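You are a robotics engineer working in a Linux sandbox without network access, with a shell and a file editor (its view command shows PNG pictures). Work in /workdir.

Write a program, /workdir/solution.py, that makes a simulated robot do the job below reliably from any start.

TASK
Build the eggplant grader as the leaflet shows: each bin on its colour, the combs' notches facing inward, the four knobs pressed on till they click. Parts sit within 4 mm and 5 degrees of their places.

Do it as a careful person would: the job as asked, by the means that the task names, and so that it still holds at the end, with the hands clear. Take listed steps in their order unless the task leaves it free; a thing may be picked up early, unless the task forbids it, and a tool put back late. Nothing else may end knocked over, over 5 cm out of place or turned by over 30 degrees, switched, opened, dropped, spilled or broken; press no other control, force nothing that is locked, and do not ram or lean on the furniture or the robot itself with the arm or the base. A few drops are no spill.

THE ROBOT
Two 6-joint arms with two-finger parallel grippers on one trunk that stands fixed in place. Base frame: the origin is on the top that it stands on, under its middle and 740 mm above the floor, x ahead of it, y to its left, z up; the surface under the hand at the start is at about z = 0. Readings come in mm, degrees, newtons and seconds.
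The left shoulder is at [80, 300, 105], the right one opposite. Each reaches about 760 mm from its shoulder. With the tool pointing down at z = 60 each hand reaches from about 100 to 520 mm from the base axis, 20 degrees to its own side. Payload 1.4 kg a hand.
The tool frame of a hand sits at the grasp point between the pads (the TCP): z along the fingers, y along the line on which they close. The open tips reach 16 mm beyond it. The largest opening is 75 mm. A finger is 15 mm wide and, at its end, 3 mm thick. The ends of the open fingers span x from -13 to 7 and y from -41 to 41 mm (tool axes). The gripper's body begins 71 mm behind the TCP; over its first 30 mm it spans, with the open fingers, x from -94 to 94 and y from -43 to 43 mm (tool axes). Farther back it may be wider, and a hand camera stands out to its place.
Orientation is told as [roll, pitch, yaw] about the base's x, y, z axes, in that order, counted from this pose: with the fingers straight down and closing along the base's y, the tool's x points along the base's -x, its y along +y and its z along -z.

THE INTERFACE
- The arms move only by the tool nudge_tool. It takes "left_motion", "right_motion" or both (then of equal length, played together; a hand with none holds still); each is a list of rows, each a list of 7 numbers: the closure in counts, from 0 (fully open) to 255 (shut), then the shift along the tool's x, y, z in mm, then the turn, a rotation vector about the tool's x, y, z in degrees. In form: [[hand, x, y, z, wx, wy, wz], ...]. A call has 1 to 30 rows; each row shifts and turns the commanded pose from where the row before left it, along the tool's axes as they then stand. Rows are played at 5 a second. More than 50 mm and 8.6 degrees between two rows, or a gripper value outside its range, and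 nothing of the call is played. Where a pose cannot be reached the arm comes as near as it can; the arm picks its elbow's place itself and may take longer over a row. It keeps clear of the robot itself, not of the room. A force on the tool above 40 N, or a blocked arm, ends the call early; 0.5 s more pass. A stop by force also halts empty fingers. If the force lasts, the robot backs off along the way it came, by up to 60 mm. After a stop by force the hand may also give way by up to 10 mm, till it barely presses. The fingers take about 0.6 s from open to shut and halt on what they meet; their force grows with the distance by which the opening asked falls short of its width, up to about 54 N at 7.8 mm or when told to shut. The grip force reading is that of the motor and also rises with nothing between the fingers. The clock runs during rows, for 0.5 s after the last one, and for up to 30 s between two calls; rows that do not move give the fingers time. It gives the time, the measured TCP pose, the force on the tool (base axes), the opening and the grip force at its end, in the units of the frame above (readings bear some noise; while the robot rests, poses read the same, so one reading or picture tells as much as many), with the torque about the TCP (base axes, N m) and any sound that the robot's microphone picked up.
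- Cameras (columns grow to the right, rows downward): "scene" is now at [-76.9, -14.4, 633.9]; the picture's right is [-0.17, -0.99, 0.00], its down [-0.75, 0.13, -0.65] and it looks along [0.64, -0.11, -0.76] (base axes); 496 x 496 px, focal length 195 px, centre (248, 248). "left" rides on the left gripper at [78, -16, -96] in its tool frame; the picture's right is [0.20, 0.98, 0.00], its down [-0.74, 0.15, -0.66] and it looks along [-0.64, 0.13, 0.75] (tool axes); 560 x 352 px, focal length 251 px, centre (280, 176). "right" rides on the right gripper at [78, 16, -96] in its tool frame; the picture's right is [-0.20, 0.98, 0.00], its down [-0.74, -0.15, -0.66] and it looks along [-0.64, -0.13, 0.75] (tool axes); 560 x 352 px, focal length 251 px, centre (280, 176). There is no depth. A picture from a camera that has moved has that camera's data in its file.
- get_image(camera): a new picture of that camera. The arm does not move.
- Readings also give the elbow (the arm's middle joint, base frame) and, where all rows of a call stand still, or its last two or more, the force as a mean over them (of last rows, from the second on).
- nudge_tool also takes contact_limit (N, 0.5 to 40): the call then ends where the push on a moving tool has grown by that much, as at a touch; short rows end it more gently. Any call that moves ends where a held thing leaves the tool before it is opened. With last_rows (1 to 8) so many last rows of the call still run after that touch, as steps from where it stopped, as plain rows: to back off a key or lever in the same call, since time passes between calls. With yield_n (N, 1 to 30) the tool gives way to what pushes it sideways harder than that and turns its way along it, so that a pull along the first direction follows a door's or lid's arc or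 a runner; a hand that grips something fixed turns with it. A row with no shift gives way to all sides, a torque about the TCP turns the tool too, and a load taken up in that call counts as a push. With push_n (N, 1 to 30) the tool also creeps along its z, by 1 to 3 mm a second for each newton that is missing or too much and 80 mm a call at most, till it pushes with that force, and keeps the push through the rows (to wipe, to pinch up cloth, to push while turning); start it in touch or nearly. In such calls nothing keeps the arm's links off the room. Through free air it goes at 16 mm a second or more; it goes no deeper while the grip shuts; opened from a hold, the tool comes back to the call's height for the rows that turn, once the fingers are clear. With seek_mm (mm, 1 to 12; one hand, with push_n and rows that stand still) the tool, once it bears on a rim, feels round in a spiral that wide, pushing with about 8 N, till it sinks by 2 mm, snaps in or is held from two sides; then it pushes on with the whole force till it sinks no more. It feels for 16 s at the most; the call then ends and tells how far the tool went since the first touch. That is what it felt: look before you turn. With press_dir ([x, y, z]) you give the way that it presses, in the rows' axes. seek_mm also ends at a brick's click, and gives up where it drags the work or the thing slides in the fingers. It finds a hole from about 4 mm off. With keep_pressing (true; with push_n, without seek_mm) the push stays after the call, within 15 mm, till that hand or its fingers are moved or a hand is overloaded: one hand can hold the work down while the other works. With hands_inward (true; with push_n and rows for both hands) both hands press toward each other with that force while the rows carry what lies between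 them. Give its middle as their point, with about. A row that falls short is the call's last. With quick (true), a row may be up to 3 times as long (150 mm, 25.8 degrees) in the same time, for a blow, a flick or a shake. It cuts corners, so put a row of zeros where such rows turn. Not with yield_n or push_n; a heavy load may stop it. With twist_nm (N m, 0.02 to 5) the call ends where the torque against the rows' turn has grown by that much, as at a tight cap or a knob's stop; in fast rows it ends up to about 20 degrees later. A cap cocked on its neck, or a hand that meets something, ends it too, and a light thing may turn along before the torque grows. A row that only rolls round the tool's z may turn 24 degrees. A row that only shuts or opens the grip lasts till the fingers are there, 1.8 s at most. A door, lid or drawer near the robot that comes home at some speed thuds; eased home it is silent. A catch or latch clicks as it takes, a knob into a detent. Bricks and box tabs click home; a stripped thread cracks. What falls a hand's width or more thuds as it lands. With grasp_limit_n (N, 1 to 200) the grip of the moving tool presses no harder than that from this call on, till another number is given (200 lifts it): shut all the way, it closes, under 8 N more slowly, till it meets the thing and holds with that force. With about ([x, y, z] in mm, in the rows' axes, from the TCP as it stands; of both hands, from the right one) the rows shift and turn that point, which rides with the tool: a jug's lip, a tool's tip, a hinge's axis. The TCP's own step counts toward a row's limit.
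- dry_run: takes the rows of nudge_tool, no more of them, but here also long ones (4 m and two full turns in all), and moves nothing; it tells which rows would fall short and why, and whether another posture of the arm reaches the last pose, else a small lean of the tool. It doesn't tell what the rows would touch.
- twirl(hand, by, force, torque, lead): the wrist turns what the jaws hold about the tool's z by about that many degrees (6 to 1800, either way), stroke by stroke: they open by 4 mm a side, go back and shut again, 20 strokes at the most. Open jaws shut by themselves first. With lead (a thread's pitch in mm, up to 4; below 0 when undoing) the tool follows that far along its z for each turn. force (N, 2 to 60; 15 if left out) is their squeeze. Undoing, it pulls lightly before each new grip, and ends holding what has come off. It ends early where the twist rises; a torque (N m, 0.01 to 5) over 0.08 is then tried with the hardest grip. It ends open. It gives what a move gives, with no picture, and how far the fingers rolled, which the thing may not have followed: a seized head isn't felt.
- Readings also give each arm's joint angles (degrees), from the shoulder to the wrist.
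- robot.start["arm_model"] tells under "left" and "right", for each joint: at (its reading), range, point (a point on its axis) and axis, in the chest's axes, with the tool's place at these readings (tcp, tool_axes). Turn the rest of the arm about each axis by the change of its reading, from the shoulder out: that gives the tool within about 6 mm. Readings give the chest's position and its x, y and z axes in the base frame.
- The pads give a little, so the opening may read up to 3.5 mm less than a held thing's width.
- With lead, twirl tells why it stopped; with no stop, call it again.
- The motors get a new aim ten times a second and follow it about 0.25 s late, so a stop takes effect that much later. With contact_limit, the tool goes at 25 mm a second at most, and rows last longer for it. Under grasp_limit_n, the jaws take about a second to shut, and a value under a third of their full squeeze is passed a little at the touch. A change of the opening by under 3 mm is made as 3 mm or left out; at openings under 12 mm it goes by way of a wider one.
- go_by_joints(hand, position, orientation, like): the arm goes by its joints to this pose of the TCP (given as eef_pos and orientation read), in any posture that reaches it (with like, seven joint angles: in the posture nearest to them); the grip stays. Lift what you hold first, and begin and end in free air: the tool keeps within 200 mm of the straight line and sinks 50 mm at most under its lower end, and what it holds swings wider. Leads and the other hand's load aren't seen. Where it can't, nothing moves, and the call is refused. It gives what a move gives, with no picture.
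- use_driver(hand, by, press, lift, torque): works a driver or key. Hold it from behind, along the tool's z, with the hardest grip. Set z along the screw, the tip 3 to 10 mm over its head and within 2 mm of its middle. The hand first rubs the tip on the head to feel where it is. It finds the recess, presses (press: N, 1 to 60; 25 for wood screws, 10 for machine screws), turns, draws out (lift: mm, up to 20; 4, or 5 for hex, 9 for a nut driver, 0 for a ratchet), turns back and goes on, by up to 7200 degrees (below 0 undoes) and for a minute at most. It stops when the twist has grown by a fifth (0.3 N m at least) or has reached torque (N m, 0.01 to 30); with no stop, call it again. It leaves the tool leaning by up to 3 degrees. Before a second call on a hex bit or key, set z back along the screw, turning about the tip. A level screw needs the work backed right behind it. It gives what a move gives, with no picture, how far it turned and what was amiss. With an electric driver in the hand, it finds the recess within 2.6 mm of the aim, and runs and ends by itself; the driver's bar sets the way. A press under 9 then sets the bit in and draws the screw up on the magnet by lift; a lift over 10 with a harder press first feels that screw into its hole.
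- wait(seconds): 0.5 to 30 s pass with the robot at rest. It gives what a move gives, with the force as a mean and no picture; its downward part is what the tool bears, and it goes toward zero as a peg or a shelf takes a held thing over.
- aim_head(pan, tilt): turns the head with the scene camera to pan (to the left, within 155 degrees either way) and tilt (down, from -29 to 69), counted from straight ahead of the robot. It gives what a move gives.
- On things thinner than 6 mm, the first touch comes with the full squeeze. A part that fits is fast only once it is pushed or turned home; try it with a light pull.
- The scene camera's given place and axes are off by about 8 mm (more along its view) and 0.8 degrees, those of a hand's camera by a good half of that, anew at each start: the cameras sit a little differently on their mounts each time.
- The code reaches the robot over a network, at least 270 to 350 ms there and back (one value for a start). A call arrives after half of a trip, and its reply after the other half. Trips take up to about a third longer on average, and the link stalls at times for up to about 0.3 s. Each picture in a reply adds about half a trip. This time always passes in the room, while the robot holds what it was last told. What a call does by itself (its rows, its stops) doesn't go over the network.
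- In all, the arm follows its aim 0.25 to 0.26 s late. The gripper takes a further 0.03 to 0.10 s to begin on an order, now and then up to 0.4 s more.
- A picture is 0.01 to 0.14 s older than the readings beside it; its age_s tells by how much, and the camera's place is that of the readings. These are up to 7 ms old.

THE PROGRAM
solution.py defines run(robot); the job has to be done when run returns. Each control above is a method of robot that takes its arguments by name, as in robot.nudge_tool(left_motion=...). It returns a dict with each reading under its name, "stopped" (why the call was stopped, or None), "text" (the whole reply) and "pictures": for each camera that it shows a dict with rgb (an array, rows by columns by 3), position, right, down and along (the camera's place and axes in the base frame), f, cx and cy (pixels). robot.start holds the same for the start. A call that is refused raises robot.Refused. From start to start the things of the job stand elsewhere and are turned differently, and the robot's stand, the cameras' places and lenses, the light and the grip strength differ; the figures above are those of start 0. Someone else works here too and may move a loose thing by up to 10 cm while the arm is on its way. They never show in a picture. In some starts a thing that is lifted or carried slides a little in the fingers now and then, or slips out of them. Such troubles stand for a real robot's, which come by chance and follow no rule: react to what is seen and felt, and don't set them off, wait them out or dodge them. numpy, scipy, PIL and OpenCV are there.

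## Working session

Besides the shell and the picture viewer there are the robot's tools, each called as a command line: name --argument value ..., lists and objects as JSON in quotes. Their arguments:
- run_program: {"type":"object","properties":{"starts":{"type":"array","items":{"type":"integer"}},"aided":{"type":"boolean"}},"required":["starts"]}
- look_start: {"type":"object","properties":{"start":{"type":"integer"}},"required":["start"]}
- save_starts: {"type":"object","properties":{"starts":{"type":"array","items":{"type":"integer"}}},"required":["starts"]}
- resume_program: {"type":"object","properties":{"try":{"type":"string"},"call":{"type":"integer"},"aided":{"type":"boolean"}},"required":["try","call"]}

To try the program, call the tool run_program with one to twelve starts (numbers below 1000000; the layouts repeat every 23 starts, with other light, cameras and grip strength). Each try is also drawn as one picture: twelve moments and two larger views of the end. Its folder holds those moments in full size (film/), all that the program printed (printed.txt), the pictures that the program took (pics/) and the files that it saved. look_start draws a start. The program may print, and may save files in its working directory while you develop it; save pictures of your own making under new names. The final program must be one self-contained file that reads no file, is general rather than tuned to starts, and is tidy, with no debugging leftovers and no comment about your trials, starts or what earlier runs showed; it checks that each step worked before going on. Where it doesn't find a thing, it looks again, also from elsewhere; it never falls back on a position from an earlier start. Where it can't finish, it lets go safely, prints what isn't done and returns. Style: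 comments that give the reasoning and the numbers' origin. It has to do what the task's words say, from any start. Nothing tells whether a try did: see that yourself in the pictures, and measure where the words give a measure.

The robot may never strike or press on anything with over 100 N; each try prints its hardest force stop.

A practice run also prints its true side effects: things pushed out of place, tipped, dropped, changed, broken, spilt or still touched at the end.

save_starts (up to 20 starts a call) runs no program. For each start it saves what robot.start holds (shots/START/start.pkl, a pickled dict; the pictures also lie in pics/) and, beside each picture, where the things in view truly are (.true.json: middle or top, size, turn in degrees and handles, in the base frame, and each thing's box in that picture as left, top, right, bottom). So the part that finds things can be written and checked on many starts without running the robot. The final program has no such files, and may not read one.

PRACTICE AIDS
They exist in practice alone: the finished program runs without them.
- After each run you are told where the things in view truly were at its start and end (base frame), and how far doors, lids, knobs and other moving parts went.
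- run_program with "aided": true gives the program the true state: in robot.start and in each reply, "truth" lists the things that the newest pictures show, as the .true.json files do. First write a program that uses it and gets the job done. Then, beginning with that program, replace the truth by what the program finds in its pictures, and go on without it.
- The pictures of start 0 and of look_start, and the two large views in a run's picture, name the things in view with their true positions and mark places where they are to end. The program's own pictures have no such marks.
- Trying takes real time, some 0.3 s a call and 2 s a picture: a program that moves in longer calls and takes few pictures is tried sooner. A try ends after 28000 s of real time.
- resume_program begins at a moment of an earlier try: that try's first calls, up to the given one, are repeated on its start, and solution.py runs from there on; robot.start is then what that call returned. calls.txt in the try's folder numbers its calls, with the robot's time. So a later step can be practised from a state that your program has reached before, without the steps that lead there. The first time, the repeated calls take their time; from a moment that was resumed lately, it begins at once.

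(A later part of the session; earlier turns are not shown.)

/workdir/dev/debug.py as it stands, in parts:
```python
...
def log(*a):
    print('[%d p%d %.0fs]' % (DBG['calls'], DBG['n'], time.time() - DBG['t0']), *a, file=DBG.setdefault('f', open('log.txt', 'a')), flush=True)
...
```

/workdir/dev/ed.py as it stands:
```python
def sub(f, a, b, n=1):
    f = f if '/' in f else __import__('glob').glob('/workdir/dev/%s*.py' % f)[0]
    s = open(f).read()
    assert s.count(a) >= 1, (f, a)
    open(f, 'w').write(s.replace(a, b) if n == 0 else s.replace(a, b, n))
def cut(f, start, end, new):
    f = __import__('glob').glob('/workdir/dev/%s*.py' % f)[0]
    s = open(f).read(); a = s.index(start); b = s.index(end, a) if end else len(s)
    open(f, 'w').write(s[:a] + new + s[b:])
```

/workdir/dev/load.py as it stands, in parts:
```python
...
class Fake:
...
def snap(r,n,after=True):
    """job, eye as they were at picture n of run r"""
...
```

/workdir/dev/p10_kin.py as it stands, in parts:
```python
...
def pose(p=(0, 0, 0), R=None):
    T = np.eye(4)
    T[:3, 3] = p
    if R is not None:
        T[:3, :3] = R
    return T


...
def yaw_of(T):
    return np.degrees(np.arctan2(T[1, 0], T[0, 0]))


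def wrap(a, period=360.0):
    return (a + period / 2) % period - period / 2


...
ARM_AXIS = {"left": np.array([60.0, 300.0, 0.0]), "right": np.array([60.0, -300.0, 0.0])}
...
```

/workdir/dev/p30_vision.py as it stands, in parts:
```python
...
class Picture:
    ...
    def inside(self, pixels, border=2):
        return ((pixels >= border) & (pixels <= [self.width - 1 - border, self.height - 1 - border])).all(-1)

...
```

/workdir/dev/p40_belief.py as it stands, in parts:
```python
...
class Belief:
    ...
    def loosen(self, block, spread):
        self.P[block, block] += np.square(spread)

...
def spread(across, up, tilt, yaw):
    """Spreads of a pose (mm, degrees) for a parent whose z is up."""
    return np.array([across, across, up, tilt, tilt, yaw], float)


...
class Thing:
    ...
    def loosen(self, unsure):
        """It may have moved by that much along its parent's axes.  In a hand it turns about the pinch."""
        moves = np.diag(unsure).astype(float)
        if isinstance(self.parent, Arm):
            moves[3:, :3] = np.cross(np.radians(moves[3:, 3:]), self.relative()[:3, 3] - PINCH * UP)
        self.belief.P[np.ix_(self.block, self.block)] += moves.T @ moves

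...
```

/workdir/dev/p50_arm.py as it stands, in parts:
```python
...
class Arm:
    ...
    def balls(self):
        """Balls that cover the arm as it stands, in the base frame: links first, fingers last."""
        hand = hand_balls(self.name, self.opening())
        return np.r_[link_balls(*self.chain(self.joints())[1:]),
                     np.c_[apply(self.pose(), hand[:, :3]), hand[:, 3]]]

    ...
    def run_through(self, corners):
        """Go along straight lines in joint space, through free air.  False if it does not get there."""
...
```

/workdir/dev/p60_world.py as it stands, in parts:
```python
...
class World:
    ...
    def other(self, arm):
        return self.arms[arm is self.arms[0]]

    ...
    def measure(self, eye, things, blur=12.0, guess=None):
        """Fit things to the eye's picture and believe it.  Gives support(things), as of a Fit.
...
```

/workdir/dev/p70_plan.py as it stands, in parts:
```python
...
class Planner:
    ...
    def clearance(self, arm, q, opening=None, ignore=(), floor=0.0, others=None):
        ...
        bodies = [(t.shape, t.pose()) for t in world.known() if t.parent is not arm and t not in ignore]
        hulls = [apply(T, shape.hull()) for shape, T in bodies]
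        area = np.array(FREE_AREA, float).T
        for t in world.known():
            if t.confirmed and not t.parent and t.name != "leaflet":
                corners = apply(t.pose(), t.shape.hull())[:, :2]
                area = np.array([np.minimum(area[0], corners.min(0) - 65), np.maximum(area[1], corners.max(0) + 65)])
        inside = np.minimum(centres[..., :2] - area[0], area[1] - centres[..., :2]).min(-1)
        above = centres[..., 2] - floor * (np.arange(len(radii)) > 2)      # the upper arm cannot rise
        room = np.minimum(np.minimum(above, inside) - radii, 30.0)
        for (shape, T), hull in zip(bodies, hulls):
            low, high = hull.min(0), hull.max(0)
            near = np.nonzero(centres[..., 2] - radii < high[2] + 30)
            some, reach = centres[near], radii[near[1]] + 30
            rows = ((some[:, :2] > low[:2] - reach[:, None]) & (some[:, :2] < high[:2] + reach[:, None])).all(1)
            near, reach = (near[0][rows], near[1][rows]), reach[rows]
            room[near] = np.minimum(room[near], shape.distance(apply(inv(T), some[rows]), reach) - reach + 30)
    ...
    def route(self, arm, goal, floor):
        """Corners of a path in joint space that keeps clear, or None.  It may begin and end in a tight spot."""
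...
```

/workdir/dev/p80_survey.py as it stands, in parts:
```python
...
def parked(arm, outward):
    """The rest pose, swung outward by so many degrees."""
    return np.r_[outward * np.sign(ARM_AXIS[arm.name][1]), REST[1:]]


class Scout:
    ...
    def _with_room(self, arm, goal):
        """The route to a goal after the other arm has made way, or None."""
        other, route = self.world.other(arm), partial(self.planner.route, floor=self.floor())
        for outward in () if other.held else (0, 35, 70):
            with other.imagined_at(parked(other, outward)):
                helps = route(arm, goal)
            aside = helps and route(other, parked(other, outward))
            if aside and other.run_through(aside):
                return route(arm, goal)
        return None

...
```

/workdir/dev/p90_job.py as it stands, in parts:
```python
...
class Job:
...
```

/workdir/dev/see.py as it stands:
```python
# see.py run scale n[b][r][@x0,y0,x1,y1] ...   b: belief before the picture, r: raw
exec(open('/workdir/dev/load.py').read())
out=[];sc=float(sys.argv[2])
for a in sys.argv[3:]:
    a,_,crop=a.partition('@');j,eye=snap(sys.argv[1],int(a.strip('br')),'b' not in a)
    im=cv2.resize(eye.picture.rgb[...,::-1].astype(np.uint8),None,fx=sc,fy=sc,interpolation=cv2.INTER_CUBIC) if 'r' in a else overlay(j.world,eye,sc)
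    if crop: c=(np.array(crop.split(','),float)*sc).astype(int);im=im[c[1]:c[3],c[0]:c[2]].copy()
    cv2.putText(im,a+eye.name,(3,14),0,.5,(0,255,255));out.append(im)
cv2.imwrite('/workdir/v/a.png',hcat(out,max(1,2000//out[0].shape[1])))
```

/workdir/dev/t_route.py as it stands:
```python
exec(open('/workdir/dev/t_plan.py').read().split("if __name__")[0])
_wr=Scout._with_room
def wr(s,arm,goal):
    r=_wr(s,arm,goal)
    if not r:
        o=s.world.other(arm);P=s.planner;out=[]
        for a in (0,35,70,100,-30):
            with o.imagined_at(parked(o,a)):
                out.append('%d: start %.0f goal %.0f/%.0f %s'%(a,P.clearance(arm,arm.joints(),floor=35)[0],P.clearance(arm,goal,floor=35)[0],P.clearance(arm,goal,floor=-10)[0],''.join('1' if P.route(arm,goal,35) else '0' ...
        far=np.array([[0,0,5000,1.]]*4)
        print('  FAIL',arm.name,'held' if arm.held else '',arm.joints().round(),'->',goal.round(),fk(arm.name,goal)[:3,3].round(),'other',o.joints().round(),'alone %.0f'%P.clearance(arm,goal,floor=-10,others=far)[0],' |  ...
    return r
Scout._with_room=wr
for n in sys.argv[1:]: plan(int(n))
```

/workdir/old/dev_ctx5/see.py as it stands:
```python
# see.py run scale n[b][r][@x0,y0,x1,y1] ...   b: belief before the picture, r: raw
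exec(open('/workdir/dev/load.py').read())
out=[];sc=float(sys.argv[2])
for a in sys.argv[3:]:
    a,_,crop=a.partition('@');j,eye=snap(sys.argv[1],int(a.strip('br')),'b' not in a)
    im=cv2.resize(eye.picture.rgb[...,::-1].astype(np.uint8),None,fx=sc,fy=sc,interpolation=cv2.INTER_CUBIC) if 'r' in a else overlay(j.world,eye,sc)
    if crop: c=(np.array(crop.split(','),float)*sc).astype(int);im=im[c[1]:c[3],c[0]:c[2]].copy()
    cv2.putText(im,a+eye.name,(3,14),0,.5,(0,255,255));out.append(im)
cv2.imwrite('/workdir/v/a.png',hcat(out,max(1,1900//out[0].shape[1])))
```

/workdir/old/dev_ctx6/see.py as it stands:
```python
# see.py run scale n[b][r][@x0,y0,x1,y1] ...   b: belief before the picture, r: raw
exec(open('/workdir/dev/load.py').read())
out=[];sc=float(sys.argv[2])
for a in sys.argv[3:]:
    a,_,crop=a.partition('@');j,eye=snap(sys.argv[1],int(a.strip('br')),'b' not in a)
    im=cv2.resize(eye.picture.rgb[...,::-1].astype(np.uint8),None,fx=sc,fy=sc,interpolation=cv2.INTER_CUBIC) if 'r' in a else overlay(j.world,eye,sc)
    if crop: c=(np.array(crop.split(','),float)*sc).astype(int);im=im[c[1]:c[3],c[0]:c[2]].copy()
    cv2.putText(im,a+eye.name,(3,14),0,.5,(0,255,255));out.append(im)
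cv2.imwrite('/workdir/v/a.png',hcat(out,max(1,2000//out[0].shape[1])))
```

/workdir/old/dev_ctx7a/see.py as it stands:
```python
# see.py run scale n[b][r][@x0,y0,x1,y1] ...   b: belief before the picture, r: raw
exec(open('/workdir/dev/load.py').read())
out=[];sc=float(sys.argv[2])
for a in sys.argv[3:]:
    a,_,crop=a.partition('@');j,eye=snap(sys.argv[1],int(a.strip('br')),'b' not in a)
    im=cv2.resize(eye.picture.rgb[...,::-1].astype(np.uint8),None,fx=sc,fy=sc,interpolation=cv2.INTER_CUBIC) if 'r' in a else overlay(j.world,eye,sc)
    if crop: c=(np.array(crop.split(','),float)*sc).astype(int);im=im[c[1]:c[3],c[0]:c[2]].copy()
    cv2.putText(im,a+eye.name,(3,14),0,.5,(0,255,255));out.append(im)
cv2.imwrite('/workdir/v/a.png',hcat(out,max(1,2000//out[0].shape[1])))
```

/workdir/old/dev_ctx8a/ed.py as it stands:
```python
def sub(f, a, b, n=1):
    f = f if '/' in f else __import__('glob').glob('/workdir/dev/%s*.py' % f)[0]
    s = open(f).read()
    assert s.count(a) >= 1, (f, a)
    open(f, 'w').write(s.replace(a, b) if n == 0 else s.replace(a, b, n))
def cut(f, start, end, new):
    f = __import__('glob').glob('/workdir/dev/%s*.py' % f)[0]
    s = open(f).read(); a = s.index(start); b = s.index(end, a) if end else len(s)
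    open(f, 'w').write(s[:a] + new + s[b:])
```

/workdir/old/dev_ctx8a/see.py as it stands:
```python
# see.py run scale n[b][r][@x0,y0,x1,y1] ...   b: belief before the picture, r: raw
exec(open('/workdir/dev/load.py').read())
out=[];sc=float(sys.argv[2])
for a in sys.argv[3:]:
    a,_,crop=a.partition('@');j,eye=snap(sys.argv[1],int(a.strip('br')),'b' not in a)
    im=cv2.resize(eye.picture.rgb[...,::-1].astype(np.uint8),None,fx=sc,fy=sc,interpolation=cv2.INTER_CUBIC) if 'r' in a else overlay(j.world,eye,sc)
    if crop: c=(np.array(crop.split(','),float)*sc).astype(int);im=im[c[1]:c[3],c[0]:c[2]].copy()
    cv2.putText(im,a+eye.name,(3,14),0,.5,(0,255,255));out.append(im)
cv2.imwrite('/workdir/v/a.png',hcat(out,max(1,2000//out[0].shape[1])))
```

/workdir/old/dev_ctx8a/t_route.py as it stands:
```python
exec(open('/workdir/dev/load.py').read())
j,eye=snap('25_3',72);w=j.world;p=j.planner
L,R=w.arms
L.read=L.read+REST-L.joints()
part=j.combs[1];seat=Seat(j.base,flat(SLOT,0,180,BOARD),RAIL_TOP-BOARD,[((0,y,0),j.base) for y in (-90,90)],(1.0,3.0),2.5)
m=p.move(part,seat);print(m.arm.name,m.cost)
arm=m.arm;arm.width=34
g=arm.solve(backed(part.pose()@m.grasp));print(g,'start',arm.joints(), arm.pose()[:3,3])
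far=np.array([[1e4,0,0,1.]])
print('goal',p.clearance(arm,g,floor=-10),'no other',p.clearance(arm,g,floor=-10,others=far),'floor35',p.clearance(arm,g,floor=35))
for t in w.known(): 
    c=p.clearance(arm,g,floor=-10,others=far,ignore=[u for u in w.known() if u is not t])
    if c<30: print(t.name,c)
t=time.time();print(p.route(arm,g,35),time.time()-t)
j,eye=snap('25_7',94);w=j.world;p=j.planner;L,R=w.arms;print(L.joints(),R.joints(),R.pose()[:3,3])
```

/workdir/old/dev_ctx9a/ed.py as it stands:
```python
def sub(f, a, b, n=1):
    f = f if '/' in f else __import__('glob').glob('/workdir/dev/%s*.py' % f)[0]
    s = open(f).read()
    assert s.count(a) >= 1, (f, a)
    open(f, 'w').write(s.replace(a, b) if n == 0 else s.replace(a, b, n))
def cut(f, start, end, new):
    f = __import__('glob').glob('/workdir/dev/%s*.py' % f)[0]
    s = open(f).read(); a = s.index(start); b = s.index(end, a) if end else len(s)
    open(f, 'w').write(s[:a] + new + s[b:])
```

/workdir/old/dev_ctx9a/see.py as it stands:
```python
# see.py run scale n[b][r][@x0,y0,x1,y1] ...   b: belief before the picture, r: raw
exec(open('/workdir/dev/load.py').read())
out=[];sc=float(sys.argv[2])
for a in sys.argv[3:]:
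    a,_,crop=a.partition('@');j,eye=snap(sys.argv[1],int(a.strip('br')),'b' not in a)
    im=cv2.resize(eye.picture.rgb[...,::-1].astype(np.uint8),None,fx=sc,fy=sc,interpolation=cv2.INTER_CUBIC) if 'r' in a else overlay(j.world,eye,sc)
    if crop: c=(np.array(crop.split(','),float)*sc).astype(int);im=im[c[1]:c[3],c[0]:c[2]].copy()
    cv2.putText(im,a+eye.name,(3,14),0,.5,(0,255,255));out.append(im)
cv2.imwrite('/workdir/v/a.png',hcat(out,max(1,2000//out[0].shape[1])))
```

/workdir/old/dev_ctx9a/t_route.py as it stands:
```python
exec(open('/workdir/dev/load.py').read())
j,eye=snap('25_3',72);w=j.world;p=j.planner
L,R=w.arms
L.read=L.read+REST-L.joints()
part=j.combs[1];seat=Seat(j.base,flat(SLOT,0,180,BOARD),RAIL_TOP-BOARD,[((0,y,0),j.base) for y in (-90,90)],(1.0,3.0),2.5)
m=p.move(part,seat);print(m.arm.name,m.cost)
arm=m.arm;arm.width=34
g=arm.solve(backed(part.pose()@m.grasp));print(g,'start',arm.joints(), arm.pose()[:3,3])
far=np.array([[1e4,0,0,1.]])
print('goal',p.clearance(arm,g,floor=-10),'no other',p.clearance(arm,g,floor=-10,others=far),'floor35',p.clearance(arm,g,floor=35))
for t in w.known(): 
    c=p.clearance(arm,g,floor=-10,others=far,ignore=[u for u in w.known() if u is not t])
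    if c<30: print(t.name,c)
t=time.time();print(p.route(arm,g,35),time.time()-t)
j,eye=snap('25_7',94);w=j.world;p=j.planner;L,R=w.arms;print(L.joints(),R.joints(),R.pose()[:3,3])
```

```bash
cd /workdir && sed -n 95,193p dev/p10_kin.py; grep -n "def stand_shape" -A16 dev/p25_parts.py; grep -n "def hand_balls" -A32 dev/p25_parts.py
```

```text
def wrap(a, period=360.0):
    return (a + period / 2) % period - period / 2


def unit(v):
    return v / np.maximum(np.linalg.norm(v, axis=-1, keepdims=True), 1e-12)


# Link lengths and ranges from robot.start["arm_model"].  Joint angles are kept as the right arm
# reads them; the left arm reads joints 1, 5 and 6 mirrored.
ARM_AXIS = {"left": np.array([60.0, 300.0, 0.0]), "right": np.array([60.0, -300.0, 0.0])}
SHOULDER = (20.0, 105.0)               # out from the arm's upright axis, and height
UPPER_ARM = 264.0
FOREARM = np.hypot(245.0, 60.0)
FOREARM_KINK = np.degrees(np.arctan2(60.0, 245.0))
WRIST_DROP = 74.0                      # joint 4 to where joints 5 and 6 cross
WRIST_TO_TCP = np.array([44.0, 0.0, 166.3])
Q_LOW = np.array([-140.0, -88.0, 2.0, -88.0, 2.0, -118.0])
Q_HIGH = np.array([140.0, 118.0, 175.0, 88.0, 178.0, 118.0])


def read_joints(reading, hand):
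    q = np.array(reading[hand + "_joint angles"], float)[[0, 1, 3, 4, 5, 6]]
    if hand == "left":
        q = q * [-1, 1, 1, 1, -1, -1] + [0, 0, 0, 0, 180, 0]
    return q


def turns(axis, degrees):
    """Rotation matrices about a coordinate axis (0, 1, 2) for an array of angles."""
    a = np.radians(np.asarray(degrees, float))
    R = np.zeros(a.shape + (3, 3))
    i, j = (axis + 1) % 3, (axis + 2) % 3
    R[..., axis, axis] = 1
    R[..., i, i] = R[..., j, j] = np.cos(a)
    R[..., j, i] = np.sin(a)
    R[..., i, j] = -np.sin(a)
    return R


def chain(hand, q):
    """Tool pose, a point on each joint's axis and each axis, for joint angles (..., 6)."""
    q = np.asarray(q, float)
    R1 = turns(2, q[..., 0])
    R2 = R1 @ turns(1, q[..., 1])
    R3 = R2 @ turns(1, q[..., 2] - 90)
    R4 = R3 @ turns(1, q[..., 3] - 90)
    R5 = R4 @ turns(0, 90 - q[..., 4])
    R6 = R5 @ turns(2, -q[..., 5]) @ DOWN
    foot = ARM_AXIS[hand] + 0 * R1[..., 0]
    shoulder = foot + R1 @ np.array([SHOULDER[0], 0, SHOULDER[1]])
    elbow = shoulder + R2[..., 2] * UPPER_ARM
    wrist = elbow + R3 @ np.array([245.0, 0, 60.0])
    cross = wrist - R4[..., 2] * WRIST_DROP
    T = np.zeros(q.shape[:-1] + (4, 4))
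    T[..., :3, :3] = R6
    T[..., :3, 3] = cross + R6 @ WRIST_TO_TCP
    T[..., 3, 3] = 1
    points = np.stack([foot, shoulder, elbow, wrist, cross, cross], -2)
    axes = np.stack([R1[..., 2], R1[..., 1], R1[..., 1], R1[..., 1], -R4[..., 0], -R5[..., 2]], -2)
    return T, points, axes


def fk(hand, q):
    return chain(hand, q)[0]


def ik(hand, T):
    """Joint angles (elbow up) for tool poses (..., 4, 4); NaN where the arm is too short."""
    R = T[..., :3, :3]
    cross = T[..., :3, 3] - R @ WRIST_TO_TCP - ARM_AXIS[hand]
    q1 = np.degrees(np.arctan2(cross[..., 1], cross[..., 0]))
    M = turns(2, -q1) @ R @ DOWN      # = Ry(pitch) Rx(90 - q5) Rz(-q6)
    q5 = 90 + np.degrees(np.arcsin(np.clip(M[..., 1, 2], -1, 1)))
    pitch = np.arctan2(M[..., 0, 2], M[..., 2, 2])
    q6 = -np.degrees(np.arctan2(M[..., 1, 0], M[..., 1, 1]))
    out = np.hypot(cross[..., 0], cross[..., 1]) + WRIST_DROP * np.sin(pitch) - SHOULDER[0]
    up = cross[..., 2] + WRIST_DROP * np.cos(pitch) - SHOULDER[1]
    span = np.hypot(out, up)
    with np.errstate(invalid="ignore"):
        bend = np.arccos((span ** 2 - UPPER_ARM ** 2 - FOREARM ** 2) / (2 * UPPER_ARM * FOREARM))
    q2 = np.degrees(np.arctan2(out, up)
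                    - np.arctan2(FOREARM * np.sin(bend), UPPER_ARM + FOREARM * np.cos(bend)))
    q3 = np.degrees(bend) + FOREARM_KINK
    q4 = 180 + np.degrees(pitch) - q2 - q3
    return np.stack([q1, q2, q3, q4, q5, q6], -1)


def joint_room(q):
    """Degrees left to the nearest joint stop, or to a stretched elbow; -99 if out of reach."""
    low = np.maximum(Q_LOW, [-140, -50, FOREARM_KINK + 14, -88, 20, -118])
    high = np.minimum(Q_HIGH, [140, 100, 165, 88, 160, 118])
    return np.nan_to_num(np.minimum(q - low, high - q).min(-1), nan=-99.0)


def read_pose(reading, hand):
    R = Rotation.from_euler("xyz", reading[hand + "_orientation"], degrees=True).as_matrix()
    return pose(reading[hand + "_eef_pos"], R @ DOWN)
66:def stand_shape():
67-    """The head's pole, which leans back, and the plates that the arms stand on."""
68-    shape = Shape()
69-    shape.box((-35, 65), (-50, 50), (0, 30), "robot")
70-    shape.solid(np.r_[box_corners((-20, 45), (-32, 32), [30]), box_corners((-200, -130), (-32, 32), [450])], "robot")
71-    for x, y, _ in ARM_AXIS.values():
72-        shape.box((x - 40, x + 40), (y - 104, y + 104), (0, 10), "robot")
73-    return shape
74-
75-
76-# The base's own axes: x from the yellow end to the blue end, y away from the labels.
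77-# Every part has 1 mm of play to each side in its place.
78-BOARD = 12.0                 # top of the board
79-RIB_HEIGHT = 5.0             # of the ribs around the bins
80-RAIL_TOP = 32.0
81-CELLS = {"yellow": -91.05, "orange": -30.35, "red": 30.35, "blue": 91.05}
82-SLOT = 139.2                 # x of each comb's middle
33:def hand_balls(hand, opening):
34-    """Balls (x, y, z, radius; tool axes) that cover the hand.  Points on the fingers come last."""
35-    side = 1 if hand == "right" else -1
36-    balls = [(88, 16 * side, -108, 27), (55, 12 * side, -112, 14), (30, 9 * side, -112, 14),
37-             (5, 6 * side, -112, 14), (-44, 0, -112, 36), (-44, 0, -148, 36), (-84, 0, -102, 22)]
38-    balls += [(x, y, -75, 26) for x in (-76, -44, -12) for y in (-24, 24)]
39-    balls += [(x, k * (opening / 2 + out), -60, 15) for x, out in ((-5, 12), (-40, 8), (-80, 2)) for k in (-1, 1)]
40-    # The fin's edges as (x, outward from the pad, z): closely dotted where it goes between parts
41-    lower = [(7, 7.5, -12), (6.5, 2.8, TIP), (-6, 2, TIP), (-32, 3, -12), (-15, 6, -12)]
42-    inner = [(7, 1, -12), (6.5, 0, TIP), (-6, 0, TIP), (-32, 1, -12)]
43-    upper = [(7, 12, -22), (7, 23, -50), (-40, 13, -42), (-94, 6, -40), (-60, 4, -28), (-40, 3, -18)]
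44-    fin = np.r_[dotted(lower, 5), dotted(inner, 6), dotted(upper, 14)]
45-    for k in (-1, 1):
46-        balls += [(x, k * (opening / 2 + out), z, 0) for x, out, z in fin]
47-    return np.array(balls, float)
48-
49-
50-LINK_BALLS = 18              # how many balls link_balls gives; the first 7 reach up to the elbow
51-
52-
53-def link_balls(points, axes):
54-    """Balls (..., n, 4) that cover an arm's links, from the foot outward, given its chain."""
55-    foot, shoulder, elbow, wrist, cross = np.moveaxis(points, -2, 0)[:5]
56-    bulge = np.cross(unit(wrist - elbow), axes[..., 2, :])      # the forearm is cranked to this side
57-    motor = -axes[..., 4, :]           # the motor of joint 5 stands out along its axis
58-    balls = [(foot + 35 * UP, 48), (foot + 100 * UP, 52)]
59-    balls += [(shoulder + s * (elbow - shoulder), r) for s, r in ((0.2, 38), (0.4, 36), (0.6, 38), (0.8, 44), (1, 52))]
60-    balls += [(elbow + s * (wrist - elbow) + h * bulge, r) for s, h, r in
61-              ((0.08, 45, 54), (0.25, 48, 50), (0.4, 38, 38), (0.55, 28, 36), (0.7, 19, 36), (0.85, 10, 40), (1, 0, 44))]
62-    balls += [((cross + wrist) / 2, 38), (cross, 38), (cross + 68 * motor, 42), ((cross + wrist) / 2 + 50 * motor, 38)]
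63-    return np.stack([np.concatenate([p, np.full_like(p[..., :1], r)], -1) for p, r in balls], -2)
64-
65-
```

```bash
cd /workdir && cat > /tmp/t.py <<'EOF'
exec(open('/workdir/dev/load.py').read())
j=Job(Fake(0));w=j.world
for a in w.arms:
  for o in (0,20,35,50,65,70):
    a.read=parked(a,o);b=a.balls();y=np.abs(b[:,1])+b[:,3]
    print(a.name,o,'ymax %.0f'%y.max(),'xmax %.0f'%(b[:,0]+b[:,3]).max(),'lowest beyond 480: %.0f'%((b[:,2]-b[:,3])[y>470].min() if (y>470).any() else -1),a.pose()[:3,3])
EOF
python3 /tmp/t.py
```

```text
left 0 ymax 365 xmax 330 lowest beyond 480: -1 [291.1  300.   257.92]
left 20 ymax 436 xmax 328 lowest beyond 480: -1 [277.16 379.04 257.92]
left 35 ymax 490 xmax 306 lowest beyond 480: 245 [249.3  432.55 257.92]
left 50 ymax 535 xmax 267 lowest beyond 480: 242 [208.54 477.03 257.92]
left 65 ymax 563 xmax 215 lowest beyond 480: 242 [157.66 509.45 257.92]
left 70 ymax 568 xmax 196 lowest beyond 480: 242 [139.04 517.16 257.92]
right 0 ymax 365 xmax 330 lowest beyond 480: -1 [ 291.12 -300.    257.93]
right 20 ymax 436 xmax 328 lowest beyond 480: -1 [ 277.18 -379.05  257.93]
right 35 ymax 490 xmax 306 lowest beyond 480: 245 [ 249.32 -432.57  257.93]
right 50 ymax 535 xmax 267 lowest beyond 480: 242 [ 208.56 -477.05  257.93]
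right 65 ymax 563 xmax 215 lowest beyond 480: 242 [ 157.67 -509.47  257.93]
right 70 ymax 568 xmax 196 lowest beyond 480: 242 [ 139.05 -517.18  257.93]
```

```bash
cd /workdir && cat > /tmp/e2.py <<'EOF'
exec(open('/workdir/dev/ed.py').read())
sub('p70','''        above = centres[..., 2] - floor''','''        drawn_in = np.linalg.norm(centres[..., :2] - ARM_AXIS[arm.name][:2], axis=2) < 260
        inside[drawn_in & (centres[..., 2] > 220)] = 99.0                  # where the arm swings at rest
        above = centres[..., 2] - floor''')
sub('p80','''            aside = helps and route(other, parked(other, outward))
            if aside and other.run_through(aside):
                return route(arm, goal)
''','''            aside = corners and route(other, parked(other, outward))
            if aside and other.run_through(aside):
                return corners
''')
sub('p80','''                helps = route(arm, goal)
''','''                corners = route(arm, goal)
''')
sub('p80','(0, 35, 70):','(0, 35, 55, 70):')
EOF
python3 /tmp/e2.py; (OMP_NUM_THREADS=1 timeout 550 python3 dev/t_route.py 18 12 2 22 & OMP_NUM_THREADS=1 timeout 550 python3 dev/t_route.py 21 9 11; wait)
```

```text
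18 46s early [ 504. -231.]->[163.  97.] 0.8
21 51s early [517. -76.]->[142.  -6.] 2.0; keeperb via6.1
12 57s rod 6.8; keeperb via5.9
9 57s greenco via4.9; keeperb via7.1
11 39s 
2 56s keeperb via5.9
22 48s whiteco via5.7; keeperb via5.8
```

```bash
cd /workdir && cat dev/t_track.py; ls runs/026_start12 | head -20; cat st.sh lg.sh; grep -l -i "someone\|moved" runs/02[4-7]*/*.txt | head; tail -5 runs/026_start12/calls.txt
```

```text
# python3 dev/t_track.py RUN name-part [from to]: when do the true poses of matching things change
import sys,glob,pickle,numpy as np
r=sys.argv[1].split('_');d='/workdir/runs/%03d_start%s'%(int(r[0]),r[1]);last={}
lo,hi=(int(sys.argv[3]),int(sys.argv[4])) if len(sys.argv)>3 else (0,9999)
for f in sorted(glob.glob(d+'/snap/[0-9][0-9][0-9].pkl')):
    n=int(f[-7:-4])
    if not lo<=n<=hi: continue
    s=pickle.load(open(f,'rb'));T=s['truth'];T=T.get('things') if isinstance(T,dict) else T
    for t in T or []:
        if sys.argv[2] in t['name']:
            k=t['name'],t.get('colour'),t.get('color');v=np.r_[t['centre'],t['yaw'],t.get('tilt',0)]
            L=last.setdefault(k,[])
            if not any(np.abs(v-u).max()<1.1 for u in L): L.append(v);print('p%d c%d'%(n,s['calls']),t['name'],v,t['foot_top_z'])
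after_073.pkl
after_098.pkl
after_123.pkl
after_151.pkl
after_181.pkl
after_214.pkl
after_260.pkl
after_297.pkl
after_343.pkl
after_377.pkl
after_482.pkl
after_523.pkl
after_571.pkl
after_636.pkl
after_689.pkl
after_726.pkl
after_764.pkl
after_806.pkl
calls.txt
events.pkl
#!/bin/bash
# st.sh RUN : mishaps and odd calls of every start of a run
for d in /workdir/runs/$(printf %03d $1)_start*; do echo "== ${d##*/} $(tail -1 $d/printed.txt | cut -c1-80)"; grep -E "MISHAP|CALL|Error|False\]|False,|AGAINST" $d/log.txt | grep -v "heard: snap$" | sed -E 's/ +/ /g; s/ [0-9]+s\]/]/; s/look (left|right|scene) .* MISSED/MISSED/' | awk '{k=$0; sub(/^\[[^]]*\]/,"",k); if (k!=p) print; p=k}' | cut -c1-${3:-170} | head -${2:-12}; done
#!/bin/bash
# lg.sh run from-pattern [max lines] : compact log
f=$(ls -d /workdir/runs/$(printf %03d ${1%%_*})_start${2})/log.txt; shift; shift
sed -n "/${1:-.}/,\$p" $f | grep -Ev "${3:-look|route}" | sed -E 's/ +/ /g; s/\[ /[/g; s/ \]/]/g; s/ [0-9]+s\]/]/; s/True //' | cut -c1-${4:-150} | head -${2:-100}
805 1732.3 s get_image
806 1734.8 s nudge_tool
807 1738.8 s nudge_tool
808 1745.7 s nudge_tool
809 1747.3 s nudge_tool
```

```bash
cd /workdir && cat > dev/t_moved.py <<'EOF'
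# things that were somewhere else when they were first picked than at the start
import sys,glob,pickle,numpy as np,re
for d in sorted(sum([glob.glob('/workdir/runs/%03d_start*'%int(r)) for r in sys.argv[1:]],[])):
    known={};out=[];counts={'size bin':4,'push knob':4,'keeper bar':2,'grading rod':4}
    for f in sorted(glob.glob(d+'/snap/[0-9][0-9][0-9].pkl')):
        s=pickle.load(open(f,'rb'));T=s['truth'];T=T.get('things') if isinstance(T,dict) else T
        for t in T or []:
            z=t['foot_top_z'][0];c=np.array(t['centre'])
            if abs(z)>1.5: continue          # on the table only
            L=known.setdefault(t['name'],[])
            if not any(np.linalg.norm(c-u)<8 for u in L):
                L.append(c)
                if len(L)>counts.get(t['name'],1): out.append('p%d %s %s'%(int(f[-7:-4]),t['name'],c[:2].round()))
    print(d.split('/')[-1],'; '.join(out[:6]))
EOF
python3 dev/t_moved.py 24 25 26 27
```

```text
024_start1 p163 keeper bar [154.  19.]Traceback (most recent call last):
  File "/workdir/dev/t_moved.py", line 8, in <module>
    z=t['foot_top_z'][0];c=np.array(t['centre'])
      ~^^^^^^^^^^^^^^
KeyError: 'foot_top_z'
```

```bash
cd /workdir && sed -i "s/z=t\['foot_top_z'\]\[0\]/z=t.get('foot_top_z',[0])[0]/" dev/t_moved.py && python3 dev/t_moved.py 25 26 27
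```

```text
025_start2 p49 size bin [ 419. -186.]; p162 keeper bar [140. 151.]; p164 keeper bar [131.  62.]
025_start3 
025_start4 p150 keeper bar [130. -57.]
025_start5 p279 keeper bar [130. -12.]; p310 keeper bar [130.  23.]; p361 push knob [ 140. -253.]
025_start6 p76 size bin [ 607. -470.]; p192 keeper bar [141.  -3.]
025_start7 p104 short comb [ 287. -427.]; p188 keeper bar [146. -49.]; p245 push knob [189.  11.]
025_start8 p178 keeper bar [123. -34.]
025_start9 p40 size bin [ 502. -475.]
026_start10 p157 keeper bar [120.  52.]
026_start11 p26 size bin [ 300. -316.]
026_start12 p195 keeper bar [114.  37.]
026_start13 p156 keeper bar [153.  65.]
026_start14 p151 keeper bar [157. -46.]
026_start15 
026_start16 p125 grader leaflet [ 634. -161.]; p156 keeper bar [153.  18.]
026_start17 p26 size bin [ 276. -443.]; p162 keeper bar [133. -36.]
026_start18 p177 push knob [156. -70.]
026_start19 p43 size bin [ 558. -443.]; p136 keeper bar [420. 358.]; p156 keeper bar [123.  53.]
026_start20 
026_start21 p159 keeper bar [135.  95.]
027_start0 p24 push knob [ 487. -311.]; p59 keeper bar [235. 340.]; p78 size bin [ 268. -407.]
027_start22 p28 push knob [ 340. -370.]; p84 size bin [ 263. -337.]
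027_start25 p26 push knob [ 455. -349.]; p61 push knob [470.   4.]; p75 size bin [ 453. -449.]; p82 size bin [ 279. -303.]
027_start26 
027_start28 p40 push knob [ 464. -321.]; p54 keeper bar [381. 294.]; p89 size bin [ 278. -331.]
027_start29 p37 push knob [ 467. -217.]; p44 push knob [ 203. -527.]; p51 keeper bar [343. 354.]; p58 keeper bar [334. 226.]; p91 keeper bar [346. 372.]
027_start32 p69 size bin [ 228. -477.]
027_start34 p52 keeper bar [258. 249.]; p59 keeper bar [472. 174.]; p72 keeper bar [469. 174.]; p73 keeper bar [459. 173.]; p80 size bin [ 313. -388.]; p80 size bin [ 300. -317.]
027_start35 p51 push knob [ 362. -282.]; p73 size bin [ 230. -423.]
027_start38 p32 push knob [ 504. -359.]; p46 keeper bar [294. 252.]; p53 keeper bar [300. 393.]; p71 size bin [ 162. -478.]; p78 size bin [ 274. -376.]
027_start41 p21 push knob [ 216. -220.]; p33 keeper bar [278. 290.]
027_start43 p49 keeper bar [264. 344.]; p75 size bin [ 324. -381.]
```

```bash
cd /workdir && python3 dev/t_track.py 26_16 leaflet; python3 dev/t_track.py 26_19 keeper 0 150; python3 dev/t_track.py 26_17 "size bin" 0 40; ls runs/026_start16/ | grep -v after; ./lg.sh 26 16 "p12[2-3]\]" 30 "xxx"
```

```text
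p13 c36 grader leaflet [ 633. -148.  133.  -91.    0.] [0.0, 265.0]
p125 c366 grader leaflet [ 634. -161.  133.  -89.    0.] [0.0, 265.0]
p1 c7 keeper bar [336. 241.   7. -85.   0.] [0.0, 14.0]
p1 c7 keeper bar [344. 373.   7.  50.   0.] [0.0, 14.0]
p136 c399 keeper bar [420. 358.   7.  51.   0.] [0.0, 14.0]
p139 c408 keeper bar [420. 357.  47.  51.   0.] [40.0, 55.0]
p140 c410 keeper bar [337.  56. 166.  91.   0.] [159.0, 174.0]
p142 c414 keeper bar [336.  56. 162.  91.   3.] [149.0, 174.0]
p144 c421 keeper bar [338.  58. 153.  91.   3.] [140.0, 165.0]
p145 c424 keeper bar [338.  58. 155.  91.   3.] [142.0, 168.0]
p146 c426 keeper bar [338.  58. 146.  91.   3.] [134.0, 159.0]
p148 c435 keeper bar [337.  59. 138.  91.   3.] [126.0, 149.0]
p149 c441 keeper bar [337.  58. 124.  91.   0.] [117.0, 131.0]
p1 c7 size bin [ 246. -459.   20.   93.    0.] [0.0, 40.0]
p1 c7 size bin [ 276. -366.   20.  -87.    0.] [0.0, 40.0]
p1 c7 size bin [ 308. -585.   20.  118.    0.] [0.0, 40.0]
p1 c7 size bin [ 536. -448.   20.  -92.    0.] [0.0, 40.0]
p25 c70 size bin [ 246. -459.   49.   93.    0.] [29.0, 70.0]
p26 c76 size bin [ 276. -443.   20.   99.    0.] [0.0, 40.0]
p29 c85 size bin [ 277. -442.   79.   99.    1.] [59.0, 100.0]
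p30 c87 size bin [354.  -7.  77.  91.   0.] [57.0, 97.0]
p31 c89 size bin [354.  -7.  46.  91.   0.] [25.0, 66.0]
p32 c91 size bin [354.  -7.  39.  91.   0.] [18.0, 59.0]
p33 c93 size bin [354.  -7.  32.  91.   0.] [12.0, 53.0]
p37 c109 size bin [ 276. -366.   50.  -88.    0.] [29.0, 70.0]
p38 c111 size bin [355. -67.  96. -89.   0.] [75.0, 116.0]
p39 c113 size bin [353. -67.  46. -89.   1.] [25.0, 66.0]
p40 c115 size bin [354. -67.  39. -89.   1.] [18.0, 59.0]
calls.txt
events.pkl
film
film.png
first.pkl
log.txt
pics
printed.txt
snap
solution.py
start.pkl
```

```bash
cd /workdir && awk -F'[][ ]' '$2>=335 && $2<=372' runs/026_start16/log.txt | sed -E 's/ +/ /g; s/\[ /[/g; s/ \]/]/g; s/ [0-9]+s\]/]/; s/True //' | grep -v TRUE | cut -c1-150 | head -50; python3 - <<'EOF'
import pickle,glob
for n in range(105,130):
    s=pickle.load(open('/workdir/runs/026_start16/snap/%03d.pkl'%n,'rb'));T=s['truth'];T=T.get('things') if isinstance(T,dict) else T
    print(n,s['calls'],s['eye'],[t['centre'] for t in T if 'leaflet' in t['name']],end=' | ')
EOF
```

```text
[335 p116] look right base yellowb orangeb redbin bluebin greenco whiteco rod rod keeperb keeperb 
[335 p116] hover 0 aim [0. 4.5 14.4] is [-0.8 4.7 14.9 0. 5.3 24.1]
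[336 p116] go left err [0.9 -1. 2.5 -0.4 -0.2 0.1] F [0.6 -1.9 -0.6] w 9.0
[337 p117] look right base yellowb orangeb redbin bluebin greenco whiteco rod rod rod keeperb keeperb 
[337 p117] ENDS IN 1 [-0.9 5.4 8.8 -1.5 6. 18.4]
[338 p117] go left err [1.5 -0.3 2.9 -0.4 -0.3 0.1] F [1. -1.4 -0.3] w 9.0
[339 p117] go left err [1.4 -2. 5.8 -0.9 -0.3 0.] F [-0.4 0.8 0.3] w 9.0
[340 p118] look right base yellowb orangeb redbin bluebin greenco whiteco rod rod rod keeperb keeperb 
[340 p118] ENDS IN 1 [-1.9 -2.3 3.3 -1.4 -1.6 13.2]
[341 p118] go left err [1.3 -1. 1.8 -0.3 -0.2 -0.] F [-0.4 0.6 -0.7] w 9.0
[342 p118] go left err [0.4 -1.1 2.1 -0.4 -0.4 -0.2] F [-1. 1. -0.3] w 9.0
[343 p119] look right base yellowb orangeb redbin bluebin greenco whiteco rod rod rod keeperb keeperb 
[343 p119] ENDS IN 2 [-0.9 -2.4 2.6 0.1 -2.1 6.8]
[344 p119] go left err [0. -0.5 4. -0.3 -0.1 -0.] F [2.7 -4.3 0.5] w 9.0
[345 p119] go left err [0.6 0.3 1.7 -0.2 0. 0.] F [-0.2 1.3 -0.8] w 9.0
[346 p119] go left err [0.2 -0.7 0.2 -0.2 0. 0.] F [-0.4 -0.2 -0.3] w 9.0
[348 p119] go left err [1.5 -1.1 1.5 -0.2 -0.1 0.1] F [-0.6 0.2 0.] w 17.9
[349 p120] look left leaflet base orangeb redbin bluebin whiteco rod rod rod 
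[350 p121] look right base yellowb orangeb redbin bluebin greenco whiteco rod rod rod keeperb keeperb 
[351 p121] go left err [1. -1.5 3.8 -0.9 -0.5 0.1] F [-0.7 0.9 -0.4] w 17.9
[351 p121] SITS [True]
[351 p121] INSTALL rod [498.6 225. 18.2] -> [407.9 -105.8 98.]
[351 p121] move left cost 0.8 direct lean 32 grasp [0. 0. 0.] lean 31
[351 p121] route right 1 [290.6 -300. 264.3]
[353 p121] route left 2 [494.7 251.3 55.7]
[355 p122] look left leaflet base combhol greenco rodrest rod keeperb 
[356 p122] go left err [0.8 -0.7 1.5 -0. -0.5 0.1] F [-0.5 0.1 -0.1] w 21.8
[357 p123] look left leaflet base combhol greenco rodrest rod keeperb 
[358 p123] go left err [0.1 -1.9 1.9 -0.1 -0.3 -0.2] F [0.3 0.1 0.7] w 21.8
[359 p123] go left err [-0.8 0.6 -1.9 -0.1 -0.1 -0.2] F [0.7 -0.8 0.3] w 21.8
[360 p123] go left err [-0.9 -0.3 -0.5 0.1 0.3 0.1] F [-1. -0.1 0.8] w 21.8
[361 p123] go left err [0.5 0.5 0.2 0.2 -0.2 -0.1] F [0.5 0.4 -0.4] w 21.8
[362 p123] held width 8.8 [-0.1 -0.4 0.4 0. 0.1 -0.1]
[363 p123] go left err [0.1 -1.5 1. -0. -0.2 -0.] F [1.2 0.4 -0.8] w 8.8
[364 p124] look left base combhol greenco rodrest rod keeperb 
[364 p124] route left 2 [411.7 -102.4 158.]
[366 p125] look left base orangeb redbin bluebin whiteco rod rod rod rod knob 
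[366 p125] route right 1 [246.1 -216.9 149.7]
[368 p126] look right leaflet base yellowb orangeb redbin bluebin greenco whiteco rod rod rod rod keeperb keeperb knob knob knob 
[369 p126] go left err [1.5 -0.3 4.5 -0.2 -0.2 -0.1] F [0.8 0. -0.4] w 8.8
[370 p127] look left base orangeb redbin bluebin whiteco rod rod rod rod 
[371 p128] look right leaflet base yellowb orangeb redbin bluebin greenco whiteco rod rod rod rod keeperb keeperb knob knob knob 
[372 p128] go left err [1.3 -1.2 5.3 -0.6 -0.3 0.1] F [0.5 -1.5 -0.2] w 8.8
105 301 right [] | 106 304 right [] | 107 309 left [] | 108 310 right [] | 109 315 left [] | 110 317 left [] | 111 324 left [] | 112 327 left [] | 113 329 right [] | 114 331 left [] | 115 332 right [] | 116 335 right [] | 117 337 right [] | 118 340 right [] | 119 343 right [] | 120 349 left [] | 121 350 right [] | 122 355 left [] | 123 357 left [] | 124 364 left [] | 125 366 left [[634.0, -161.0, 133.0]] | 126 368 right [] | 127 370 left [] | 128 371 right [] | 129 375 right [] | 
```

```bash
cd /workdir && cat > /tmp/t.py <<'EOF'
exec(open('/workdir/dev/load.py').read())
import re
for l in open('/workdir/runs/026_start16/log.txt'):
    m=re.match(r'\[(\d+) p(\d+) .*look (\w+) leaflet',l)
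    if not m or int(m[2])>130: continue
    j,eye=snap('26_16',int(m[2]));w=j.world;L=j.leaflet;T0=L.pose()
    L.loosen(spread(10,0,0,3));L.viewpoints=[];c=w.measure(eye,[L,j.base],12.)([L])
    print('c%s p%s %s'%m.groups(),(L.pose()-T0)[:2,3].round(),'%.1f'%wrap(yaw_of(L.pose())-yaw_of(T0)),'%d %.2f'%c,end=' | ')
EOF
OMP_NUM_THREADS=1 python3 /tmp/t.py; grep -E "INSTALL" runs/026_start16/log.txt | cut -c1-100 | head -12; grep -n "def leaflet_shape" -A18 dev/p25_parts.py
```

```text
c10 p2 scene [1. 1.] 0.6 22 0.92 | c41 p15 scene [-0. -1.] -0.0 31 0.92 | c43 p16 right [2. 9.] -0.0 60 0.93 | c45 p17 right [0. 2.] -0.1 10 0.93 | c52 p19 right [8. 5.] 4.6 41 0.87 | c54 p20 right [10.  3.] -0.3 27 0.93 | c60 p21 right [9. 3.] -0.2 35 0.93 | c62 p22 right [ 7. -3.] -0.6 57 0.93 | c64 p23 right [ 9. -4.] -0.9 57 0.93 | c68 p24 right [10. -2.] -1.6 51 0.93 | c70 p25 right [13. -0.] -3.0 51 0.92 | c76 p26 right [14.  1.] -3.4 66 0.92 | c80 p27 right [ 9. -1.] -0.6 35 0.93 | c82 p28 right [10. -0.] -0.6 27 0.93 | c89 p29 right [ 9. -0.] -0.7 33 0.93 | c91 p30 right [ 5. -1.] -0.7 58 0.93 | c93 p31 right [ 7. -1.] -0.7 59 0.93 | c95 p32 right [ 7. -1.] -0.6 60 0.93 | c97 p33 right [ 7. -2.] -0.4 59 0.92 | c102 p34 right [ 6. -1.] -0.7 63 0.92 | c115 p38 right [4. 1.] -0.4 63 0.93 | c117 p39 right [5. 2.] -0.3 61 0.90 | c119 p40 right [6. 2.] -0.2 62 0.91 | c121 p41 right [6. 2.] -0.3 62 0.91 | c123 p42 right [ 5. -0.] 0.7 62 0.92 | c128 p43 right [5. 2.] -0.3 70 0.92 | c132 p44 right [ 9. 14.] 0.1 66 0.94 | c134 p45 right [ 1. 12.] -0.1 70 0.92 | c140 p46 right [ 1. 12.] -0.2 69 0.92 | c142 p47 right [4. 5.] 0.3 25 0.93 | c144 p48 right [ 8. 11.] -0.1 28 0.84 | c146 p49 right [16. 28.] -2.3 18 0.79 | c148 p50 right [-2.  1.] -0.1 18 0.87 | c150 p51 right [ 5. 12.] -1.0 19 0.79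 | c152 p52 right [22. 27.] -0.7 17 0.87 | c154 p53 right [6. 5.] 0.7 19 0.76 | c156 p54 right [17. 15.] 0.9 16 0.85 | c161 p55 right [22. 23.] 0.4 90 0.92 | c165 p56 right [ 9. -4.] -0.8 49 0.91 | c167 p57 right [6. 5.] -0.4 66 0.92 | c171 p58 left [ 4. -1.] -0.1 54 0.93 | c173 p59 left [ 5. -2.] -0.3 55 0.93 | c178 p60 left [ 4. -1.] -0.3 53 0.92 | c180 p61 left [14. -0.] 0.1 52 0.91 | c183 p62 right [ 1. -5.] -0.8 19 0.94 | c185 p63 left [10. -0.] 3.1 43 0.84 | c186 p64 right [ 1. -5.] -0.7 19 0.94 | c188 p65 right [ 1. -5.] -0.7 19 0.94 | c190 p66 right [ 1. -5.] -0.7 19 0.94 | c192 p67 right [ 1. -5.] -0.7 19 0.94 | c195 p68 right [ 1. -4.] -0.7 19 0.94 | c200 p69 left [ 2. -0.] -0.6 45 0.92 | c206 p71 right [4. 0.] -1.3 24 0.93 | c208 p72 right [ 5. -0.] -1.4 21 0.93 | c217 p74 right [5. 4.] 0.3 72 0.93 | c222 p76 right [19. -8.] 0.1 60 0.77 | c227 p79 left [10. -6.] 1.1 12 0.93 | c230 p80 left [ 9. -8.] 1.3 16 0.92 | c235 p81 right [22. -1.] 0.0 52 0.81 | c236 p82 left [11. -6.] 0.2 20 0.93 | c241 p83 right [ 14. -11.] 3.4 22 0.92 | c256 p87 left [ 9. -3.] -4.7 62 0.87 | c259 p88 right [8. 8.] 1.2 31 0.90 | c261 p89 left [ 13. -18.] -1.7 74 0.91 | c262 p90 right [8. 8.] 2.3 30 0.89 | c264 p91 right [16.  8.] 4.1 31 0.92 | c266 p92 right [16.  8.] 4.2 32 0.91 | c269 p93 right [17.  7.] 4.6 33 0.91 | c275 p94 left [12. -4.] -4.9 70 0.88 | c276 p95 right [6. 8.] 2.0 33 0.93 | c290 p99 left [  8. -21.] -2.5 79 0.87 | c292 p100 right [ 14. -15.] 4.6 47 0.92 | c294 p101 left [  9. -21.] -2.8 85 0.87 | c295 p102 right [ 16. -15.] 4.3 45 0.92 | c297 p103 right [ 15. -15.] 4.3 45 0.92 | c299 p104 right [ 15. -15.] 4.4 45 0.92 | c301 p105 right [ 15. -15.] 4.5 42 0.93 | c304 p106 right [ 19. -15.] 3.4 48 0.91 | c309 p107 left [  8. -21.] -2.6 74 0.86 | c310 p108 right [ 15.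 -15.] 4.5 41 0.92 | c324 p111 left [ -6. -10.] 1.9 14 0.82 | c327 p112 left [  9. -21.] -2.6 89 0.85 | c331 p114 left [ 10. -25.] -2.3 97 0.85 | c349 p120 left [  8. -19.] -3.0 90 0.87 | c355 p122 left [13. -2.] 7.2 22 0.74 | c357 p123 left [14. -9.] 6.3 21 0.74 | c368 p126 right [ 17. -13.] 3.2 43 0.92 | c371 p128 right [ 15. -13.] 3.7 40 0.92 | c375 p129 right [ 21. -12.] 1.6 42 0.90 | c377 p130 right [ 17. -13.] 3.0 38 0.92 | [48 p18 126s] INSTALL yellow bin [ 290.9 -430.    -0. ] -> [349.1 -11.7  12. ]
[77 p26 186s] INSTALL orange bin [ 252.  -334.9    0.1] -> [348.4 -72.5  12. ]
[103 p34 233s] INSTALL red bin [ 278.  -562.9   -0.1] -> [ 347.8 -133.7   12.1]
[129 p43 285s] INSTALL blue bin [ 520.3 -523.9    0.1] -> [ 346.9 -194.3   12.1]
[167 p57 354s] INSTALL green comb [336.3 162.9   8.5] -> [350.2  34.9  12.4]
[202 p70 440s] INSTALL white comb [340.1 109.4   8.1] -> [ 345.5 -242.    12. ]
[241 p83 539s] INSTALL rod [530.6 224.2  18. ] -> [ 286.4 -102.8   97.5]
[277 p95 605s] INSTALL rod [560.8 224.7  18.2] -> [ 367.1 -103.5   97.8]
[311 p108 672s] INSTALL rod [591.6 224.9  17.8] -> [ 326.5 -103.7   97.9]
[351 p121 749s] INSTALL rod [498.6 225.   18.2] -> [ 407.9 -105.8   98. ]
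[394 p135 848s] INSTALL keeper bar [355.4 224.9   0.4] -> [349.2  36.6 117.7]
[441 p150 936s] INSTALL keeper bar [261.2 354.4   0.1] -> [ 345.6 -242.5   92.9]
236:def leaflet_shape():
237-    """A sheet of 420 x 300 on a wedge of 60 degrees; the origin is the middle of its lower edge."""
238-    def at(y, up):
239-        return np.array([0.5 * up, y, 0.866 * up])
240-
241-    shape = Shape()
242-    shape.solid([p for y in (-210, 210) for p in (at(y, 0), at(y, 300), (150, y, 0))], "white")
243-    shape.line([at(-210, 120), at(-210, 0), at(210, 0), at(210, 120)])
244-    pairs = [(at(y, 12), (-12, y, 0)) for y in np.linspace(-190, 190, 6)]
245-    pairs += [(at(k * 196, up), at(k * 224, up)) for up in (12, 25) for k in (-1, 1)]
246-    # Its eight drawings tell it from the foot of a wall.
247-    pairs += [(at(y, up + 55), at(y, up)) for y in (-152, -50, 50, 152) for up in (55, 183)]
248-    shape.marks = [("white", (0,), *pair) for pair in pairs]
249-    return shape
```

```bash
cd /workdir && python3 - <<'EOF'
import pickle
for n in (13,125):
    s=pickle.load(open('/workdir/runs/026_start16/snap/%03d.pkl'%n,'rb'));T=s['truth'];T=T.get('things') if isinstance(T,dict) else T
    print([t for t in T if 'leaflet' in t['name']])
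EOF
awk -F'[][ ]' '$2>=241 && $2<=262' runs/026_start16/log.txt | sed -E 's/ +/ /g; s/\[ /[/g; s/ \]/]/g; s/ [0-9]+s\]/]/; s/True //' | grep -v TRUE | cut -c1-120 | head -30; python3 dev/see.py 26_16 1.2 83 84 86 87
```

```text
[{'name': 'grader leaflet', 'centre': [633.0, -148.0, 133.0], 'size': [420.0, 193.0, 265.0], 'yaw': -91.0, 'tilt': 0, 'foot_top_z': [0.0, 265.0]}]
[{'name': 'grader leaflet', 'centre': [634.0, -161.0, 133.0], 'size': [420.0, 193.0, 265.0], 'yaw': -89.0, 'tilt': 0, 'foot_top_z': [0.0, 265.0]}]
[241 p83] look right leaflet base yellowb orangeb redbin bluebin combhol greenco whiteco rodrest rod rod rod rod 
[241 p83] SITS [True, True, True, True, True, True]
[241 p83] INSTALL rod [530.6 224.2 18.] -> [286.4 -102.8 97.5]
[241 p83] move left cost 1.0 direct lean 18 grasp [0. 0. 0.] lean 22
[241 p83] route right 1 [290.6 -300. 264.3]
[243 p83] route left 1 [526.2 237.9 62.1]
[245 p84] look left base combhol greenco rodrest rod rod rod rod keeperb 
[246 p84] go left err [-0.6 -0.9 1.3 0.2 0. -0.1] F [-0.4 1. 0.] w 21.8
[247 p85] look left base combhol rodrest rod rod rod rod keeperb 
[248 p85] go left err [-0.6 -0.2 -0.2 -0.1 0.4 0.1] F [-0.3 0. 1.1] w 21.8
[249 p85] go left err [-0.8 0.5 -2.5 0.1 0.1 -0.1] F [0.9 0.4 -0.1] w 21.8
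[250 p85] go left err [-0.7 0.4 -2.1 -0.2 0.2 -0.] F [0.9 0.2 -0.7] w 21.8
[251 p85] go left err [-0. 0.1 -0.9 0.1 -0. 0.] F [0.1 -1.5 0.] w 21.8
[252 p85] held width 8.7 [-0.2 -0.2 -0.4 0. -0.1 0.]
[253 p85] go left err [0. 0.1 -1.2 0. 0. -0.] F [0.2 -0.1 -0.4] w 8.7
[254 p86] look left base combhol greenco rodrest rod rod rod rod keeperb 
[254 p86] route left 2 [289.3 -101.3 160.]
[256 p87] look left leaflet base orangeb redbin bluebin whiteco rod 
[257 p87] route right 1 [247.9 -308.8 112.4]
[259 p88] look right leaflet base yellowb orangeb redbin greenco whiteco rod keeperb keeperb knob knob knob knob 
[260 p88] go left err [-0. 1. -1. 0.1 0.1 -0.] F [1.2 -1.9 -0.1] w 8.7
[261 p89] look left leaflet base orangeb redbin bluebin whiteco rod 
[262 p90] look right leaflet base yellowb orangeb redbin greenco whiteco rod keeperb keeperb knob knob knob knob 
```

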